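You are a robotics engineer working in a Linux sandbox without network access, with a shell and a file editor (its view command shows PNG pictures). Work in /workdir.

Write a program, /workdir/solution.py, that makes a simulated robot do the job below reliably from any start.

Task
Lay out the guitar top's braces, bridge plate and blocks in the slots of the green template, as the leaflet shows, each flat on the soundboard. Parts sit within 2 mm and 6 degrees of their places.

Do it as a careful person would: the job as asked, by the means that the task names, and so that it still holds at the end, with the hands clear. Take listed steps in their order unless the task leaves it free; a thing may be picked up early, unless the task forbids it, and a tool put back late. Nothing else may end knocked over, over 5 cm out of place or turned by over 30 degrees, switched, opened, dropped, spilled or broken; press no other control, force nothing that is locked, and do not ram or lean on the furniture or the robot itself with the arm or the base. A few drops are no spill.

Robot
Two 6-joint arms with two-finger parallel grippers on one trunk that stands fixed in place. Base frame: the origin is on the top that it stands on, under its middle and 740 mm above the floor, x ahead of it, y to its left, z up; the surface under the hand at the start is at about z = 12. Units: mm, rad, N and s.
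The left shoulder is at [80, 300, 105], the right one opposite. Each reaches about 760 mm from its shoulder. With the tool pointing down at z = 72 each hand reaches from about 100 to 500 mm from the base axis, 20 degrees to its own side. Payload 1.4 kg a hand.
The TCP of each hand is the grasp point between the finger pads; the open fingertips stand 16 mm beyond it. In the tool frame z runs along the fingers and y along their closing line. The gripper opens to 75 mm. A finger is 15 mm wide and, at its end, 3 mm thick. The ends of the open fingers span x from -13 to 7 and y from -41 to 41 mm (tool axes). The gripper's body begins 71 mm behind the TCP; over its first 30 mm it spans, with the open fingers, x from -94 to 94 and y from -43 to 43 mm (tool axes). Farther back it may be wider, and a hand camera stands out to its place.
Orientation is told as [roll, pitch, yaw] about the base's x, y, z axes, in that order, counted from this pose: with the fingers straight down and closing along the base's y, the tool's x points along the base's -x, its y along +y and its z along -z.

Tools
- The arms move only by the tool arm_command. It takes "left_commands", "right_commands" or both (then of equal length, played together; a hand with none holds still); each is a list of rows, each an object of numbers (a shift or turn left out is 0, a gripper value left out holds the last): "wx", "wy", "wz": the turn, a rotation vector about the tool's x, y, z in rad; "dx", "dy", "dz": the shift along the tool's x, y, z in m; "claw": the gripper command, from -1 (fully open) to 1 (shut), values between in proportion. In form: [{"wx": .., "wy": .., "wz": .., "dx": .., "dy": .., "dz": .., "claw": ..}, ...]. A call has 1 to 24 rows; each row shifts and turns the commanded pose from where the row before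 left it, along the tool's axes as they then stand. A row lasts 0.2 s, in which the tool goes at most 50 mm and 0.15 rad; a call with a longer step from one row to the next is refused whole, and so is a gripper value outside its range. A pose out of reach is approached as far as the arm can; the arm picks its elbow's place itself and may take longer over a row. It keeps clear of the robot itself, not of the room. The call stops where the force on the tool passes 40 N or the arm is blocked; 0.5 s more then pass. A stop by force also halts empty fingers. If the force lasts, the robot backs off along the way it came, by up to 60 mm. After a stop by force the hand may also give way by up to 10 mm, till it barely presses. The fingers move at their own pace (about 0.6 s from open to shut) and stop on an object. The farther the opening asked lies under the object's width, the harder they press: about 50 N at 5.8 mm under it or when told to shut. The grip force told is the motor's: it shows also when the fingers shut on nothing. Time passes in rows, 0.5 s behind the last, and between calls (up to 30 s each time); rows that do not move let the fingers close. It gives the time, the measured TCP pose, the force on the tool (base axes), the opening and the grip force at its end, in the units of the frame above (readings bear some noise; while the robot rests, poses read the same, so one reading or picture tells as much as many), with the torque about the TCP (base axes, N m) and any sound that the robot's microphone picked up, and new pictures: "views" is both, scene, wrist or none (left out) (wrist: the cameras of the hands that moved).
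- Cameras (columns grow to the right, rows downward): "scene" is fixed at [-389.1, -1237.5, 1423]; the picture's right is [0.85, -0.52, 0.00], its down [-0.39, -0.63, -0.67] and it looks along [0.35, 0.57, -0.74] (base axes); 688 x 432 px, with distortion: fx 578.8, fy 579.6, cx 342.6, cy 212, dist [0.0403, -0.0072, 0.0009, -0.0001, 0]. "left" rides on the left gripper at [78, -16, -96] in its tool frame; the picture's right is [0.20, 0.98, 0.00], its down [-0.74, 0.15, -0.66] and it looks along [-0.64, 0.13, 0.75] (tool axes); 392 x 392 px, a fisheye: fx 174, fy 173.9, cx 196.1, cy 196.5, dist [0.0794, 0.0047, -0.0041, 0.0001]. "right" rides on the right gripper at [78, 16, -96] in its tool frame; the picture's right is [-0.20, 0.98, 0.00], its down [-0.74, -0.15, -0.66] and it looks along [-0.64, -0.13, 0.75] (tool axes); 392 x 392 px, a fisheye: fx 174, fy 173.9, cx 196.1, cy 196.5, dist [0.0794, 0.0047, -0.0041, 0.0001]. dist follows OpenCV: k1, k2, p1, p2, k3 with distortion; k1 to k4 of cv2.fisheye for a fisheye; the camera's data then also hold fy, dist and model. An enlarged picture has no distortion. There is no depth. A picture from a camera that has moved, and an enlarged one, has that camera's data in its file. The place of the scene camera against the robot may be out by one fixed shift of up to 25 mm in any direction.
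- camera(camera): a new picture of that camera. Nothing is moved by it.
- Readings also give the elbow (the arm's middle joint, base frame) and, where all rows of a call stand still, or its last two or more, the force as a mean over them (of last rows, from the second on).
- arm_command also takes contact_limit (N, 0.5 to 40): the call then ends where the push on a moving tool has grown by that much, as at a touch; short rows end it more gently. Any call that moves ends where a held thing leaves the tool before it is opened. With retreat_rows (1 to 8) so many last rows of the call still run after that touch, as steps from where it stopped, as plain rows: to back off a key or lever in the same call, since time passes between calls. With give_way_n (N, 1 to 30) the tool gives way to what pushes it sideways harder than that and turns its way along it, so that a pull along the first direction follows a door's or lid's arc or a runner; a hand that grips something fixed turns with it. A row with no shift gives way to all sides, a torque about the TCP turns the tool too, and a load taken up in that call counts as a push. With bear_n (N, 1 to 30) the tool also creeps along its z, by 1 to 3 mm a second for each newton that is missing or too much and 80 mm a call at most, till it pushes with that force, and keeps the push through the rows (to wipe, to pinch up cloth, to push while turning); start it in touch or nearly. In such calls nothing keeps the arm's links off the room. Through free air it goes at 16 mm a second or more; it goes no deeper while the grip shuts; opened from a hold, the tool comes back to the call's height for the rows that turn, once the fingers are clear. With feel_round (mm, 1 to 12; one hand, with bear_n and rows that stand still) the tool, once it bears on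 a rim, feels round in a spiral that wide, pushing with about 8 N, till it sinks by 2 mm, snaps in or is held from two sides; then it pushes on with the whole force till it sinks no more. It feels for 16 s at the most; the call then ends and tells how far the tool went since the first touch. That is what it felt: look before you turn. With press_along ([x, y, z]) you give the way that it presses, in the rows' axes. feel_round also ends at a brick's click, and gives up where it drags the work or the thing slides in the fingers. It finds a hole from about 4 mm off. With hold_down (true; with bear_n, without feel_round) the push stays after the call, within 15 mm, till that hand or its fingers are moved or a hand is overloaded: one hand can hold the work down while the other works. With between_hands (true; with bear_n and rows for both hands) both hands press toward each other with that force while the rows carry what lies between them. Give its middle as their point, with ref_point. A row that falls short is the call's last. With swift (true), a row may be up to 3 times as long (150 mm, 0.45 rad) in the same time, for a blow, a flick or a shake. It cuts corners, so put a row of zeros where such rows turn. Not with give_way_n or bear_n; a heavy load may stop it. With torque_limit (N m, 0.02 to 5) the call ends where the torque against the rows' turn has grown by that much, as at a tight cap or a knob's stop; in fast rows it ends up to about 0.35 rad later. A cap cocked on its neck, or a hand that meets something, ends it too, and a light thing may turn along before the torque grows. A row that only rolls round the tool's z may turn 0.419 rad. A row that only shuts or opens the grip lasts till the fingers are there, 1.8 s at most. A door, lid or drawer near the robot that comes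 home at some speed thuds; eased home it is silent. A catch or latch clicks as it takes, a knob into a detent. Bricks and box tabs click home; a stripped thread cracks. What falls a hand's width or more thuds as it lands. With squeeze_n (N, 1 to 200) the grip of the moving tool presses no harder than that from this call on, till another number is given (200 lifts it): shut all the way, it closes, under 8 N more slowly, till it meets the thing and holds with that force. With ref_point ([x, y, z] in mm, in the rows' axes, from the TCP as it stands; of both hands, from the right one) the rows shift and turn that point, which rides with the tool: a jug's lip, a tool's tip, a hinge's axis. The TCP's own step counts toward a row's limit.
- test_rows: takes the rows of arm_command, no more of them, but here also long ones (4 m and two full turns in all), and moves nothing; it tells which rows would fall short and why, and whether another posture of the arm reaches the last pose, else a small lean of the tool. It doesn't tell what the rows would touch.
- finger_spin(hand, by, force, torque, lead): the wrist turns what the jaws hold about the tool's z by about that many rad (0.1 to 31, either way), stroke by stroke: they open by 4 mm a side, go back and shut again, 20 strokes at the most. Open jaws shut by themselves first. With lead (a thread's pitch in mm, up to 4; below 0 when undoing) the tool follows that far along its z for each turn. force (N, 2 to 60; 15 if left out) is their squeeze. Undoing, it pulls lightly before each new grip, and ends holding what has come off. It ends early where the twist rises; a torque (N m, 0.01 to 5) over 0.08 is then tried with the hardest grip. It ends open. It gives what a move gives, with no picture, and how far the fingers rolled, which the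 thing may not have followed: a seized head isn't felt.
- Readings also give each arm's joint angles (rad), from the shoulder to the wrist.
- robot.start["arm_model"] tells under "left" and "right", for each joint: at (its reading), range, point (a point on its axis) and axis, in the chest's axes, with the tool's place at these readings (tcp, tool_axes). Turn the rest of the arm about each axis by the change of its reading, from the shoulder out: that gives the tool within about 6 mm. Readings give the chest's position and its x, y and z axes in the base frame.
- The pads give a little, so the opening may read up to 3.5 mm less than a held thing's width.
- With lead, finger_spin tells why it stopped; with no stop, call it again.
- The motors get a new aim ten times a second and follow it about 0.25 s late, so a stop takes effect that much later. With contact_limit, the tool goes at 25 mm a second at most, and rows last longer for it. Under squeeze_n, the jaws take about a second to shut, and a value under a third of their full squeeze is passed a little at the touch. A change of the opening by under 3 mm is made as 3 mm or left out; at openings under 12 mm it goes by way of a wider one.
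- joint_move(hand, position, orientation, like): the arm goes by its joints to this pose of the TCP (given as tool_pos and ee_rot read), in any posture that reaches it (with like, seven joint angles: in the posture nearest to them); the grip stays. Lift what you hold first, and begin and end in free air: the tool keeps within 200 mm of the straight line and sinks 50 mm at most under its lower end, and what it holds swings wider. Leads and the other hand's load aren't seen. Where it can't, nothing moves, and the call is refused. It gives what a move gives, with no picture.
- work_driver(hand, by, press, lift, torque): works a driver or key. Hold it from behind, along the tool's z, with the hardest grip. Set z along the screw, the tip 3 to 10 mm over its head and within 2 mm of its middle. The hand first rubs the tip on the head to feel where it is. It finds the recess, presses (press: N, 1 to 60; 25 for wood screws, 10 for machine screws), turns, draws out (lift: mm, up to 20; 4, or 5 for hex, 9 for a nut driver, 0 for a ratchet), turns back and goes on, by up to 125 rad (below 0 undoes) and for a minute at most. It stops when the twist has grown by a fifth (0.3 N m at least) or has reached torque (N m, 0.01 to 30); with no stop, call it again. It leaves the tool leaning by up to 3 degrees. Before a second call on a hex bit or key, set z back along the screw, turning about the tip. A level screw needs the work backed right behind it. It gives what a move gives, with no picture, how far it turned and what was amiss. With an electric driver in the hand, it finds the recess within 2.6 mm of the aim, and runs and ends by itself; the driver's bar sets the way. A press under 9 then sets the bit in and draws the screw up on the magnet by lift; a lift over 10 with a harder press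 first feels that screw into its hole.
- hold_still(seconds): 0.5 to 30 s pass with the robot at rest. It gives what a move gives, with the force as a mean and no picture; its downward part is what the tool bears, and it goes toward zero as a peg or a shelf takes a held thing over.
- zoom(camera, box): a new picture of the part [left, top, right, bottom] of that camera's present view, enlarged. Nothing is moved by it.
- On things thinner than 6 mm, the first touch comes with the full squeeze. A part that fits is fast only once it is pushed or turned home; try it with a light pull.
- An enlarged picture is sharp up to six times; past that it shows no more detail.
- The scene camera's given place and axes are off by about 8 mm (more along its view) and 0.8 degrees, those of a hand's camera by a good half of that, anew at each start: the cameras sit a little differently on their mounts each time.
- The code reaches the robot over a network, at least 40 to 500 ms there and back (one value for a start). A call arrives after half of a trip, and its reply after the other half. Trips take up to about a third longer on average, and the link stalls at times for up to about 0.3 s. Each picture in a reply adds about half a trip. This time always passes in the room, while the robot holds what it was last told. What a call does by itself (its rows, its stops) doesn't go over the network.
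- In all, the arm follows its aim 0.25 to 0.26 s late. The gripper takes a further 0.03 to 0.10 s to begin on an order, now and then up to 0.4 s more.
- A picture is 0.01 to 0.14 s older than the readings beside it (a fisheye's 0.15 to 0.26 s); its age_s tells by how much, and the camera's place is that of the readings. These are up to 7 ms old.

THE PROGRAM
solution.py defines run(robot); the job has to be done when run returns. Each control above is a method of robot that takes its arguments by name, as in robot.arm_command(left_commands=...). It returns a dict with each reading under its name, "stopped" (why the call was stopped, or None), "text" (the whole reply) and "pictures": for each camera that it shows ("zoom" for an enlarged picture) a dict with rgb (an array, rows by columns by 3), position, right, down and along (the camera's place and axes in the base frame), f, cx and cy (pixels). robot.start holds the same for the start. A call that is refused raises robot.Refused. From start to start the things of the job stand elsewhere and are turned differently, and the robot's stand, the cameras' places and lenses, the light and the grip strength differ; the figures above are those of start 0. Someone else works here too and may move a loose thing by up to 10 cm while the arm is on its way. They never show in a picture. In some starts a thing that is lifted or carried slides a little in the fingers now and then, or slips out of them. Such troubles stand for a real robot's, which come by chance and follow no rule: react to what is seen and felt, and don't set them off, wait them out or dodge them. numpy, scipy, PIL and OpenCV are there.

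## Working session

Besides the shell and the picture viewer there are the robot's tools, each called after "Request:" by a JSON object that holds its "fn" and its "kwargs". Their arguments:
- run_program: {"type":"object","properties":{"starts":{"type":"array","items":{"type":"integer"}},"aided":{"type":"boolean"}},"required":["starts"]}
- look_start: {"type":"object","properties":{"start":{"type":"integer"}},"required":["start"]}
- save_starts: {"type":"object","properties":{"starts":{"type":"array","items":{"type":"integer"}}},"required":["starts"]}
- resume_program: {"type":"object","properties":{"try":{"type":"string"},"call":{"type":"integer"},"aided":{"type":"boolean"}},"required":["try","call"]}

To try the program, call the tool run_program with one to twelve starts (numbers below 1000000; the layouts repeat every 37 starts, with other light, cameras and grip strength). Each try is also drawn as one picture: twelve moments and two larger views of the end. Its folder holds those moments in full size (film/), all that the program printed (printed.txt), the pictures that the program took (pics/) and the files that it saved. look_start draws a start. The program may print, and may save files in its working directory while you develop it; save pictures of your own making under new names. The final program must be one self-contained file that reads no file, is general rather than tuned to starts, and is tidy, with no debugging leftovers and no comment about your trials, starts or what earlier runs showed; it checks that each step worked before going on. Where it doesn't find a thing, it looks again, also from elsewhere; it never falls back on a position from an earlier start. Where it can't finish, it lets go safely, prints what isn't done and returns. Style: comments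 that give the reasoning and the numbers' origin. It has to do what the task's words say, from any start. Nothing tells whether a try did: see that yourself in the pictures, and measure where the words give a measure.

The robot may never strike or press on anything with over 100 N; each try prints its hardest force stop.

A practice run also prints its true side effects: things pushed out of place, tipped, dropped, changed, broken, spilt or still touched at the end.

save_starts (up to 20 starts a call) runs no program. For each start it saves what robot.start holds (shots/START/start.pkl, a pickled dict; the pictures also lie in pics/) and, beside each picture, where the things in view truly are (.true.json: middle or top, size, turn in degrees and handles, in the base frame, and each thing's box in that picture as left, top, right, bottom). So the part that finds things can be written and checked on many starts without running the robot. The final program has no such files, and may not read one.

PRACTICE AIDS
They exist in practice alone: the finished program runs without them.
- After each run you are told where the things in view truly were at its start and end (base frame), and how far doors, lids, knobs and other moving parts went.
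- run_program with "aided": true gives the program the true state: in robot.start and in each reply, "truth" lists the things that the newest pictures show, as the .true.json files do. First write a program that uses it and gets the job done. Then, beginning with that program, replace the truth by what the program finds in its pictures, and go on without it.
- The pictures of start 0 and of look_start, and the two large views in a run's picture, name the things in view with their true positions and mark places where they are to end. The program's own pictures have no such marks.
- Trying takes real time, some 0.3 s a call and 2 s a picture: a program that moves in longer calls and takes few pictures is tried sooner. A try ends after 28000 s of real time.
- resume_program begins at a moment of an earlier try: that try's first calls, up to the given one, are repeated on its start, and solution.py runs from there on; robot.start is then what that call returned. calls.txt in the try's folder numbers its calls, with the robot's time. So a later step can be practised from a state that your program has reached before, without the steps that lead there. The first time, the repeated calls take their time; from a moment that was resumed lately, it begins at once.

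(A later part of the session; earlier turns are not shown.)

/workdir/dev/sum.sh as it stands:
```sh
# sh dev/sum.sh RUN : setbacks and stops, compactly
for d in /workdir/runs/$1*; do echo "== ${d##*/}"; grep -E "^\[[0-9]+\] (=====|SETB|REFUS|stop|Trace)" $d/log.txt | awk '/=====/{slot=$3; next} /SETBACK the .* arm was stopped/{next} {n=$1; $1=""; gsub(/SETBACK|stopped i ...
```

Request:
{"fn": "run_program", "kwargs": {"starts": [22,24,27,33]}}

```text
start 22: the program ran to its end; ended at 2066 s after 1066 calls; force stops 0; side effects: none; picture: runs/030_start22/film.png
truly, at the start (base frame, mm): lower cross brace middle [408.0, -109.0, 8.0], turned -5.0 degrees; upper cross brace middle [300.0, -575.0, 8.0], turned -4.0 degrees; transverse bar middle [104.0, -110.0, 8.0], turned 28.0 degrees; flat brace middle [176.0, -15.0, 8.0], turned -10.0 degrees; long tone bar middle [199.0, -641.0, 7.0], turned 3.0 degrees; short tone bar middle [296.0, -721.0, 7.0], turned 141.0 degrees; long finger brace middle [524.0, 10.0, 6.0], turned -170.0 degrees; short finger brace middle [406.0, -13.0, 6.0], turned -27.0 degrees; long finger brace middle [94.0, -762.0, 6.0], turned -37.0 degrees; short finger brace middle [389.0, -791.0, 6.0], turned 60.0 degrees; bridge plate middle [419.0, -697.0, 10.0], turned 0.0 degrees; neck block middle [561.0, 85.0, 29.0], turned 146.0 degrees; end block middle [369.0, 59.0, 33.0], turned -19.0 degrees; pickup cover middle [429.0, 240.0, 12.0], turned -95.0 degrees; maple spacer middle [359.0, 285.0, 5.0], turned -93.0 degrees; pole piece middle [299.0, 295.0, 19.0], turned -90.0 degrees
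truly, at the end (base frame, mm): lower cross brace middle [382.0, -358.0, 23.0], turned -45.0 degrees; upper cross brace middle [325.0, -359.0, 23.0], turned -135.0 degrees; long tone bar middle [341.0, -455.0, 22.0], turned 20.0 degrees; short tone bar middle [384.0, -482.0, 22.0], turned -160.0 degrees; short finger brace middle [466.0, -402.0, 21.0], turned 45.0 degrees; long finger brace middle [267.0, -362.0, 21.0], turned -45.0 degrees; short finger brace middle [241.0, -401.0, 21.0], turned -45.0 degrees; bridge plate middle [354.0, -389.0, 17.0], turned -90.0 degrees; neck block middle [354.0, -166.0, 44.0], turned -90.0 degrees; end block middle [354.0, -538.0, 48.0], turned -90.0 degrees; bar magnet middle [247.0, 430.0, 5.0], turned -86.0 degrees; pickup base plate middle [254.0, 595.0, 18.0], turned -90.0 degrees; pole piece middle [254.0, 295.0, 19.0], turned -90.0 degrees; pole piece middle [254.0, 255.0, 19.0], turned -90.0 degrees; pole piece middle [299.0, 295.0, 19.0], turned -90.0 degrees; wound coil middle [334.0, 595.0, 6.0], turned -94.0 degrees
All parts sit in their slots.

start 24: the program ran to its end; ended at 3984 s after 1895 calls; force stops 1, the hardest at 40 N; side effects: none; picture: runs/030_start24/film.png
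truly, at the start (base frame, mm): lower cross brace middle [360.0, -7.0, 8.0], turned 9.0 degrees; upper cross brace middle [380.0, -488.0, 8.0], turned -175.0 degrees; transverse bar middle [286.0, 46.0, 8.0], turned -3.0 degrees; flat brace middle [399.0, 143.0, 3.0], turned -8.0 degrees; long tone bar middle [65.0, -484.0, 7.0], turned -78.0 degrees; short tone bar middle [154.0, -577.0, 7.0], turned -97.0 degrees; long finger brace middle [181.0, 118.0, 6.0], turned 58.0 degrees; short finger brace middle [122.0, -77.0, 6.0], turned 66.0 degrees; long finger brace middle [326.0, -653.0, 6.0], turned -108.0 degrees; short finger brace middle [189.0, -473.0, 6.0], turned 160.0 degrees; bridge plate middle [419.0, -597.0, 10.0], turned 0.0 degrees; neck block middle [116.0, 67.0, 29.0], turned -53.0 degrees; end block middle [553.0, 113.0, 33.0], turned -34.0 degrees; pickup cover middle [429.0, 340.0, 12.0], turned -95.0 degrees; maple spacer middle [359.0, 285.0, 5.0], turned -87.0 degrees; pole piece middle [299.0, 315.0, 19.0], turned -90.0 degrees
truly, at the end (base frame, mm): lower cross brace middle [382.0, -258.0, 23.0], turned -45.0 degrees; upper cross brace middle [325.0, -259.0, 23.0], turned -135.0 degrees; transverse bar middle [353.0, -116.0, 23.0], turned 0.0 degrees; flat brace middle [355.0, -93.0, 18.0], turned -180.0 degrees; long tone bar middle [342.0, -355.0, 22.0], turned 20.0 degrees; short tone bar middle [383.0, -382.0, 22.0], turned 20.0 degrees; short finger brace middle [467.0, -302.0, 21.0], turned 45.0 degrees; long finger brace middle [440.0, -263.0, 21.0], turned 45.0 degrees; bridge plate middle [354.0, -289.0, 17.0], turned -90.0 degrees; neck block middle [354.0, -66.0, 44.0], turned 90.0 degrees; end block middle [354.0, -439.0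, 48.0], turned -90.0 degrees; pole piece middle [254.0, 395.0, 19.0], turned -90.0 degrees; bar magnet middle [247.0, 530.0, 5.0], turned -86.0 degrees; pole piece middle [254.0, 355.0, 19.0], turned -90.0 degrees; pole piece middle [299.0, 395.0, 19.0], turned -90.0 degrees; pole piece middle [254.0, 315.0, 19.0], turned -90.0 degrees
Not in their slots: flat brace.

start 27: the program ran to its end; ended at 3446 s after 1751 calls; force stops 0; side effects: none; picture: runs/030_start27/film.png
truly, at the start (base frame, mm): lower cross brace middle [524.0, 36.0, 8.0], turned -95.0 degrees; upper cross brace middle [91.0, -755.0, 8.0], turned -70.0 degrees; transverse bar middle [110.0, 125.0, 8.0], turned -163.0 degrees; flat brace middle [242.0, -76.0, 3.0], turned 8.0 degrees; long tone bar middle [364.0, -859.0, 7.0], turned 10.0 degrees; short tone bar middle [247.0, -614.0, 7.0], turned 175.0 degrees; long finger brace middle [180.0, -120.0, 6.0], turned 179.0 degrees; short finger brace middle [287.0, -4.0, 8.0], turned 52.0 degrees; long finger brace middle [508.0, -817.0, 6.0], turned 139.0 degrees; short finger brace middle [159.0, -428.0, 6.0], turned 23.0 degrees; bridge plate middle [419.0, -697.0, 10.0], turned 0.0 degrees; neck block middle [412.0, 110.0, 29.0], turned -104.0 degrees; end block middle [389.0, -63.0, 33.0], turned -33.0 degrees; pickup cover middle [429.0, 240.0, 12.0], turned -95.0 degrees; maple spacer middle [359.0, 285.0, 5.0], turned -93.0 degrees; pole piece middle [299.0, 295.0, 19.0], turned -90.0 degrees
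truly, at the end (base frame, mm): lower cross brace middle [383.0, -359.0, 23.0], turned -45.0 degrees; upper cross brace middle [326.0, -358.0, 23.0], turned -135.0 degrees; transverse bar middle [353.0, -216.0, 23.0], turned 180.0 degrees; flat brace middle [353.0, -193.0, 18.0], turned 0.0 degrees; long tone bar middle [341.0, -455.0, 22.0], turned -160.0 degrees; short tone bar middle [383.0, -482.0, 22.0], turned -160.0 degrees; long finger brace middle [441.0, -362.0, 21.0], turned -135.0 degrees; short finger brace middle [241.0, -401.0, 21.0], turned -45.0 degrees; long finger brace middle [525.0, -824.0, 4.0], turned 119.0 degrees; short finger brace middle [467.0, -402.0, 21.0], turned -135.0 degrees; bridge plate middle [354.0, -388.0, 17.0], turned -90.0 degrees; neck block middle [354.0, -167.0, 44.0], turned 90.0 degrees; end block middle [354.0, -538.0, 48.0], turned -91.0 degrees; pole piece middle [254.0, 295.0, 19.0], turned -90.0 degrees; pole piece middle [254.0, 255.0, 19.0], turned -90.0 degrees; pole piece middle [299.0, 295.0, 19.0], turned -90.0 degrees
Not in their slots: long finger brace, long finger brace.

start 33: the program ran to its end; ended at 1697 s after 945 calls; force stops 0; side effects: none; picture: runs/030_start33/film.png
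truly, at the start (base frame, mm): lower cross brace middle [218.0, 51.0, 8.0], turned 167.0 degrees; upper cross brace middle [341.0, -423.0, 8.0], turned 0.0 degrees; transverse bar middle [411.0, 236.0, 8.0], turned 118.0 degrees; flat brace middle [235.0, 168.0, 3.0], turned -10.0 degrees; long tone bar middle [217.0, -532.0, 7.0], turned -7.0 degrees; short tone bar middle [167.0, -678.0, 7.0], turned -120.0 degrees; long finger brace middle [249.0, 235.0, 6.0], turned -124.0 degrees; short finger brace middle [57.0, 137.0, 6.0], turned -29.0 degrees; long finger brace middle [539.0, -434.0, 6.0], turned -8.0 degrees; short finger brace middle [242.0, -625.0, 6.0], turned 128.0 degrees; bridge plate middle [369.0, -547.0, 10.0], turned 0.0 degrees; neck block middle [192.0, 266.0, 29.0], turned 21.0 degrees; end block middle [409.0, 79.0, 33.0], turned -11.0 degrees; pickup cover middle [379.0, 390.0, 12.0], turned -95.0 degrees; maple spacer middle [309.0, 335.0, 5.0], turned -87.0 degrees; pole piece middle [249.0, 325.0, 19.0], turned -90.0 degrees
truly, at the end (base frame, mm): lower cross brace middle [332.0, -208.0, 23.0], turned -45.0 degrees; upper cross brace middle [275.0, -209.0, 23.0], turned -135.0 degrees; transverse bar middle [304.0, -66.0, 23.0], turned 180.0 degrees; flat brace middle [304.0, -43.0, 18.0], turned 0.0 degrees; long tone bar middle [291.0, -306.0, 22.0], turned 20.0 degrees; short tone bar middle [334.0, -332.0, 22.0], turned 20.0 degrees; long finger brace middle [218.0, -212.0, 21.0], turned 135.0 degrees; short finger brace middle [193.0, -253.0, 23.0], turned 136.0 degrees; long finger brace middle [391.0, -212.0, 21.0], turned 45.0 degrees; short finger brace middle [416.0, -251.0, 21.0], turned -135.0 degrees; bridge plate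 middle [304.0, -239.0, 17.0], turned -90.0 degrees; neck block middle [304.0, -17.0, 44.0], turned 90.0 degrees; end block middle [304.0, -388.0, 48.0], turned -90.0 degrees; pole piece middle [204.0, 405.0, 19.0], turned -90.0 degrees; pole piece middle [249.0, 325.0, 19.0], turned -90.0 degrees; maple spacer middle [309.0, 435.0, 5.0], turned -93.0 degrees
All parts sit in their slots.
```

```bash
cd /workdir; ls; wc -l src/*; sh dev/sum.sh 030
```

```text
build.py
dev
pics
runs
shots
solution.py
src
start0
view
   188 src/10_geometry.py
   153 src/20_kit.py
   351 src/30_vision.py
   164 src/35_parts.py
   252 src/40_arm.py
   222 src/50_space.py
    66 src/55_grasps.py
   345 src/60_survey.py
   263 src/70_handling.py
   259 src/80_job.py
  2263 total
== 030_start22
[745]8:  long tone bar is not where it was
== 030_start24
[165]0:  something lies under fingers beside flat; [314]0: stop  (right): force on tool passed its limit at 40 N (the readings a; [697]1:  fingers missed bridge plate; [817]5:  short finger is not where it was; [958]7:  short finger is not where it was
== 030_start27
[138]0:  flat is not where it was; [248]0:  fingers missed flat x4; [362]1:  fingers missed bridge plate x2; [715]6:  fingers missed long finger; [728]6:  no way to move long finger x10; [1305]6: stop is far from its aim; [1357]6:  no way to move long finger; [1604]1:  fingers missed bridge plate; [1614]6:  no way to move long finger x6
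== 030_start33
[146]0:  fingers missed flat; [254]0:  something lies under fingers beside flat
```

```bash
cd /workdir; cat src/70_handling.py
```

```text
# ----------------------------------------------------------------------------------------------
# Taking a part up, laying it down and seating it
# ----------------------------------------------------------------------------------------------

CARRY_HEIGHT = 46.0  # of a carried part's underside: clear of the low things and the seated braces
RELEASE = 8.0  # how far the fingers open to let go
FULL_PITCH = 0.14  # of a part as it enters its slot


def raised(tool, rise):
    """Tool poses drawn back along the fingers till they are so much higher."""
    return tool @ shift(z=rise / tool[..., 2, 2])


def lowest(shape, poses):
    return place_each(poses, shape.corners)[..., 2].min(-1)


def lifted(shape, poses):
    """A part's poses at the carrying height over the given ones."""
    return shift(z=np.maximum(CARRY_HEIGHT - lowest(shape, poses), 15)) @ poses


def squared(stance, grip):
    """A part's pose in the tool's frame once flat pads have turned it straight and centred it."""
    across, tips = grip[:3, :3] @ stance.across, shift(z=FINGERTIP_Z)
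    grip = tips @ aligning(across, (0, across[1], 0)) @ inverse(tips) @ grip
    return shift(y=-place(grip, stance.shape.middle)[1]) @ grip


def tipped(shape, end, side, x=0.0, y=0.0, z=0.0, roll=1.0, pitch=1.0):
    """Poses of a part, in its seat's frame, with the corner at one end and side (1 or -1) lowest.

    That corner lies x and y toward its walls and z higher than when seated. Roll and pitch count
    in full tilts: at these the corner hangs 2 mm under its neighbour, and the part's first 30 mm
    alone dip into the slot.
    """
    corner = shift(end * shape.length / 2, side * shape.width / 2)
    tilt = turn(1, end * pitch * FULL_PITCH) @ turn(0, -side * roll * min(0.28, 2 / shape.width))
    return corner @ shift(end * x, side * y, z) @ tilt @ inverse(corner)


def insertion(shape, end, side, lever):
    """The poses at which a part, held `lever` mm from its leading end, is aimed to work it into its slot.

    The slot has half a mm of play and the arm errs by two. So the lowest corner is dipped in well
    away from the walls, and pushed against the side wall and then the end wall; the soft joints take
    up what is aimed too far (0.4 N for each mm). From there the part is let down flat and rocked.
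    """
    dip = 1 + lever / 30  # a long part pivots between the pads, so it can be aimed deeper
    rim = SLOT_DEPTH - 2  # the corner's height while the other side lies on the rim
    level = (dip - 1) / lever / FULL_PITCH
    return tipped(shape, end, side, *np.transpose([
        (-3, -2, 7, 1, 1), (-3, -2, rim - 0.7 * dip, 1, 1), (-3, 8, rim - 1.2 * dip, 1, 1),
        (-3, 1, -dip, 0.5, 1), (7, 1, -dip, 0.3, 1), (3, 0.5, -dip - 1, 0.3, level),
        (1, -3, -1.5, -0.3, 0), (0, 3, -1.5, 0.3, 0), (0, 0, -3, 0, 0)]))


class Handler(Survey):
    def __init__(self, robot):
        super().__init__(robot)
        self.snags = []  # places where a grasp has failed

    def view_part(self, arm, part, doubt):
        """An enlarged view of what shows of a part that may lie `doubt` mm off."""
        points = place(part.pose, part.shape.edge_points)
        points = points[View(arm.first_picture, arm).shows(points)]
        if len(points) < 10:
            raise Setback(f"the {part.shape.name} is out of sight")
        return arm.zoom(grown(points, doubt))

    def track(self, views, part, spread, wider=None, least=0.5):
        """Fit a part anew, near where it was; if that fits badly, search for it within the wider spread."""
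        outline, wider = Silhouette(part.shape, self.solids(part)), np.array(spread if wider is None else wider)
        fit = fit_edges(outline, views, part.pose, (4, 2.5, 1.5, 1, 0.6), spread)
        for _ in range(3):
            if fit.share < 0.85:
                starts = np.array([part.pose @ from_twist(twist) for twist in self.random.normal(size=(400, 6)) * wider])
                start = outline.search(views[-1], wood_masks(views[-1])[part.shape.wood], starts, wider / 2, self.random)
                other = fit_edges(outline, views, start, (3, 1.5, 1, 0.6), wider, part.pose)
                fit = other if other.error < 0.7 * fit.error else fit
        keep('track', views[-1], part.shape, part.pose, fit, outline.solids)  #DEV
        log('track', part.shape.name, fit.share, fit.count, tw(inverse(part.pose) @ fit.pose).round(1), 'z', fit.pose[2, 3])  #DEV
        if fit.share < least:
            raise Setback(f"the {part.shape.name} is not where it was")
        part.pose = fit.pose

    def track_held(self, arm, view, square=True):
        """See how the part lies in the hand. Square pads keep it straight, but it may slide between them."""
        askew, spread = 0.05 if arm.stance.height < 8 else 0.01, arm.stance.spread
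        if square:
            self.track([view], arm.part, spread(3, 0.3, 0.4, 0.02, 0.02, askew), spread(6, 0.3, 4, 0.02, 0.15, askew))
        else:
            self.track([view], arm.part, spread(5, 1, 2, 0.2, 0.1, 0.05))
        arm.grip = inverse(arm.tool) @ arm.part.pose

    def can_take(self, arm, part, poses, grasps):
        """Which grasps are feasible for a part in a pose, or in one pose each. Places that have failed come last."""
        tools = poses @ grasps.tool
        away = np.where(grasps.square[:, None, None], lifted(part.shape, poses) @ grasps.tool, tools)
        good = self.space.feasible(arm, [tools, raised(tools, CARRY_HEIGHT), away], grasps.opening, part)
        failures = (norm(tools[:, None, :2, 3] - np.reshape(self.snags, (-1, 3))[:, :2]) < 14).sum(1)
        return good & (failures == failures[good].min(initial=99))

    def can_put(self, arm, part, poses, grasps):
        tools = [pose @ inverse(grasps.grip) for pose in (poses, lifted(part.shape, poses))]
        return self.space.feasible(arm, tools, np.array([stance.width + RELEASE for stance in grasps.stance]), part)

    def can_lead(self, arm, part, seat, grips, lead, gap=2.0):
        """With which grips a part can be tipped into a seat with that corner first."""
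        tools = seat @ insertion(part.shape, *lead, part.shape.length / 2)[::2, None] @ inverse(grips)
        return self.space.feasible(arm, tools, np.full(len(grips), part.shape.width), part, None, gap)

    def feel_floor(self, arm, part, grasp):
        """Touch what lies under the fingertips, since pictures tell heights poorly. Gives the pose to shut them in."""
        tool, stance = part.pose @ grasp.tool, grasp.stance
        corners = place(tool, [(x, y * (grasp.opening / 2 + 3), FINGERTIP_Z) for x in FINGERTIP_X for y in (-1, 1)])
        planned = corners[:, 2].min()
        underside = place(part.pose @ inverse(stance.pose), place(stance.pose @ grasp.tool, FINGERTIP_Z * UP) * [1, 0, 0])
        floors = np.r_[self.floor_under(corners, -4), self.floor_under(corners, 4), [STAND_HEIGHT] * int(part.served)]
        if underside[2] > floors.max() + 6 or not arm.lower(shift(z=floors.max() + 4 - planned) @ tool, np.ptp(floors) + 9):
            return tool
        felt = planned + (arm.tool - tool)[2, 3] + 0.3  # the hand bends by that much at a touch
        rise = np.clip(felt - floors[abs(felt - floors).argmin()], -2, 3)
        beneath = floors[abs(underside[2] - floors).argmin()]
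        if part.level and abs(beneath - underside[2]) < 4:
            rise += beneath - underside[2]
        log('floor at', felt, 'part', underside[2], np.unique(floors), 'rise', rise, 'planned', planned, part.level)  #DEV
        part.pose = shift(z=rise) @ part.pose
        if underside[2] + rise + stance.height - felt < 2:
            self.snags.append(underside)
            raise Setback(f"something lies under the fingers beside the {part.shape.name}")
        if part.served:  # the fingers stay over the stand if the part lies on it, and go deep if it leans against it
            planned += 0.8 if part.level else -4
        return shift(z=max(planned + rise, felt + 0.6) - corners[:, 2].min()) @ tool

    def pick(self, arm, part, grasp):
        """Take a part from where it lies, or from the other hand."""
        shape, stance, handed = part.shape, grasp.stance, self.other(arm).part is part
        sway, tilt = (1.5, 0.01) if part.level else (3, 0.05)
        arm.open_to(grasp.opening)
        self.travel(arm, arm.solve(raised(part.pose @ grasp.tool, CARRY_HEIGHT)))
        arm.settle()
        self.track([self.view_part(arm, part, 12)], part, stance.spread(5, 5, sway, tilt, tilt, 0.03), least=0.62)
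        arm.glide(raised(part.pose @ grasp.tool, stance.height - grasp.tips + 3), rest=3)
        self.track([self.view_part(arm, part, 6)], part, stance.spread(1, 1, 1, tilt / 2, tilt / 2, 0.02))
        tool = part.pose @ grasp.tool if stance.height > LOW_THINGS else self.feel_floor(arm, part, grasp)
        arm.reach(tool)
        arm.open_to(0)
        log('shut', arm.opening, tw(inverse(tool) @ arm.tool).round(1))  #DEV
        if not -3.6 < arm.opening - stance.width < (1.5 if grasp.square and part.level else 6):
            self.snags.append(tool[:3, 3])
            raise Setback(f"the fingers missed the {shape.name}")
        if handed:
            self.let_go(self.other(arm))
        arm.part, arm.stance, part.served = part, stance, False
        arm.grip = squared(stance, inverse(arm.tool) @ part.pose) if grasp.square and not handed else grasp.grip
        arm.lift(lifted(shape, arm.tool @ arm.grip) @ inverse(arm.grip) if grasp.square else raised(arm.tool, CARRY_HEIGHT))
        self.track_held(arm, self.view_part(arm, part, 10), grasp.square and not handed)

    def let_go(self, arm):
        arm.glide(arm.tool)  # takes the strain out of the arm, which would else jump as the fingers open
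        arm.part = arm.grip = None
        arm.open_to(arm.opening + RELEASE)
        arm.lift(raised(arm.tool, 35))

    def lay_down(self, arm, spot):
        """Put the held part on the bench in this pose; if that is a little tilted, it drops onto its face."""
        part = arm.part
        self.travel(arm, arm.solve(lifted(part.shape, spot) @ inverse(arm.grip)))
        arm.settle()
        touched = arm.lower(shift(z=7) @ spot @ inverse(arm.grip), 15)
        log('laid', touched, pp(inverse(spot) @ part.pose))  #DEV
        if not touched or part.lowest > 14:
            raise Setback(f"the {part.shape.name} did not come down on the bench")
        self.let_go(arm)
        foot = part.pose @ inverse(part.stances[0].pose)
        part.pose = flat_pose(*foot[:2, 3], part.lowest / 2, yaw_of(foot)) @ part.stances[0].pose

    def sight_seat(self, arm, seat):
        """See the held part and the template from one place. Gives the seat, told in the template's frame, as seen."""
        views = [arm.look(), self.view_part(arm, arm.part, 15)]
        self.track_held(arm, views[1])
        return self.sight_template(views).pose @ seat

    def insert(self, arm, seat, end, side):
        """Work the held part into a seat, told in the base frame, with one corner first."""
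        part, shape = arm.part, arm.part.shape
        # Set down askew on the rims first: that lays it level in the hand and tells its height.
        if shape is not UPPER_CROSS and arm.lower(seat @ shift(-3 * end, -2 * side, SLOT_DEPTH + 3) @ inverse(arm.grip), 7):
            rest = inverse(seat) @ part.pose
            held = place(rest, inverse(arm.grip)[:3, 3] * [1, 0, 0])
            log('rim at', held[2], pp(rest))  #DEV
            if abs(held[2] - SLOT_DEPTH) < 5:
                arm.grip = inverse(arm.tool) @ seat @ flat_pose(*rest[:2, 3], SLOT_DEPTH - 0.3, yaw_of(rest))
        tools = seat @ insertion(shape, end, side, shape.length / 2 - end * inverse(arm.grip)[0, 3]) @ inverse(arm.grip)
        c = np.array([(1, 1, 0), (-1, 1, 0)]) * shape.size / 2 * (end, side, 1)  #DEV
        def show(tag): log(tag, ((place(inverse(seat) @ arm.tool @ arm.grip, c) - c) * (end, side, 1)).round(1), 'F', (arm.force @ seat[:3, :3] * (end, side, 1)).round())  #DEV
        arm.glide(tools[0], pace=6)
        arm.glide(*tools[1:3], pace=2)
        show('side')  #DEV
        arm.glide(*tools[3:5], pace=2)
        show('end')  #DEV
        arm.glide(*tools[5:], pace=1.5)
        show('home')  #DEV

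    def is_home(self, arm, seat, seen, leniency):
        """Whether the held part is in a seat, told in the template's frame and as it was seen."""
        held = inverse(arm.grip)[:3, 3] * [1, 0, 0]
        if arm.part.shape.thin:
            seen = self.sight_template([arm.look()]).pose @ seat
        off = place(inverse(seen) @ arm.part.pose, held) - held
        log('OFF', arm.part.shape.name, off.round(1), arm.force)  #DEV
        # The fingertips meet the template before a thin part is down; it sinks in when let go.
        return (abs(off[:2]) - leniency < (2.2, 1)).all() if arm.part.shape.thin else off[2] - leniency < 0.7

    def seat_part(self, arm, seat):
        """Carry the held part to a seat, told in the template's frame, and leave it there."""
        part, seen = arm.part, self.template_pose @ seat
        hover = shift(z=24 if part.shape is UPPER_CROSS else 12)
        leads = [lead for lead in part.shape.leads if self.can_lead(arm, part, seen, arm.grip[None], lead, -5)[0]]
        leads.sort(key=lambda lead: -lead[0] * arm.grip[0, 0])  # the end on the camera's side is seen best
        if not leads:
            raise Setback(f"the {part.shape.name} is held too awkwardly")
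        self.travel(arm, arm.solve(lifted(part.shape, seen) @ inverse(arm.grip)))
        for attempt, choice in enumerate((0, 1, 0, 2, 1)):
            arm.glide(hover @ seen @ inverse(arm.grip), pace=8)
            arm.settle()
            seen = self.sight_seat(arm, seat)
            self.insert(arm, seen, *leads[choice % len(leads)])
            if self.is_home(arm, seat, seen, 0.15 * attempt):
                self.let_go(arm)
                return
        raise Setback(f"the {part.shape.name} does not go into its slot")

    def nearest_seat(self, part, slot):
        return min((self.template_pose @ seat for seat in slot.seats), key=lambda seat: norm(seat[:3, 0] - part.pose[:3, 0]))

    def sits(self, part, slot, tolerance=(2, 2, 2.4)):
        """Whether all corners lie within so many mm of their places; one that is caught on the rim lies 4 mm high."""
        return (abs(place(inverse(self.nearest_seat(part, slot)), part.corners) - part.shape.corners) < tolerance).all()

    def inspect(self, part, slot):
        """Look for a part at a slot, from more sides if it seems amiss. Note that it sits, where else it lies, or that it is lost."""
        seat = self.nearest_seat(part, slot)
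        ends = place(seat, np.outer((-0.5, 0.5), (part.shape.length, 0, 0)))
        part.pose, part.slot, views, lost = seat, None, [], False
        for slant, lengthwise in ((0.8, 0.5), (-0.5, 0.5), (0, 0)):
            with contextlib.suppress(Setback):
                arm = self.look_with_either(part.corners, 170 + 0.3 * part.shape.length, self.side_view(*ends, slant, lengthwise))
                view = arm.zoom(grown(part.corners, 25))
                self.pin([arm.look(), view])
                views, lost = [*views, view], True
                self.track(views, part, (0.4, 0.3, 2, 0.1, 0.05, 0.005) if len(views) == 1 else (3, 3, 3, 0.2, 0.1, 0.03))
                lost = False
                log('INSPECT', part.shape.name, abs(place(inverse(seat), part.corners) - part.shape.corners).max(0).round(1), truth_near(part))  #DEV
                if self.sits(part, slot):
                    part.pose, part.slot = seat, slot
                    return
        if lost:
            self.lose(part)
```

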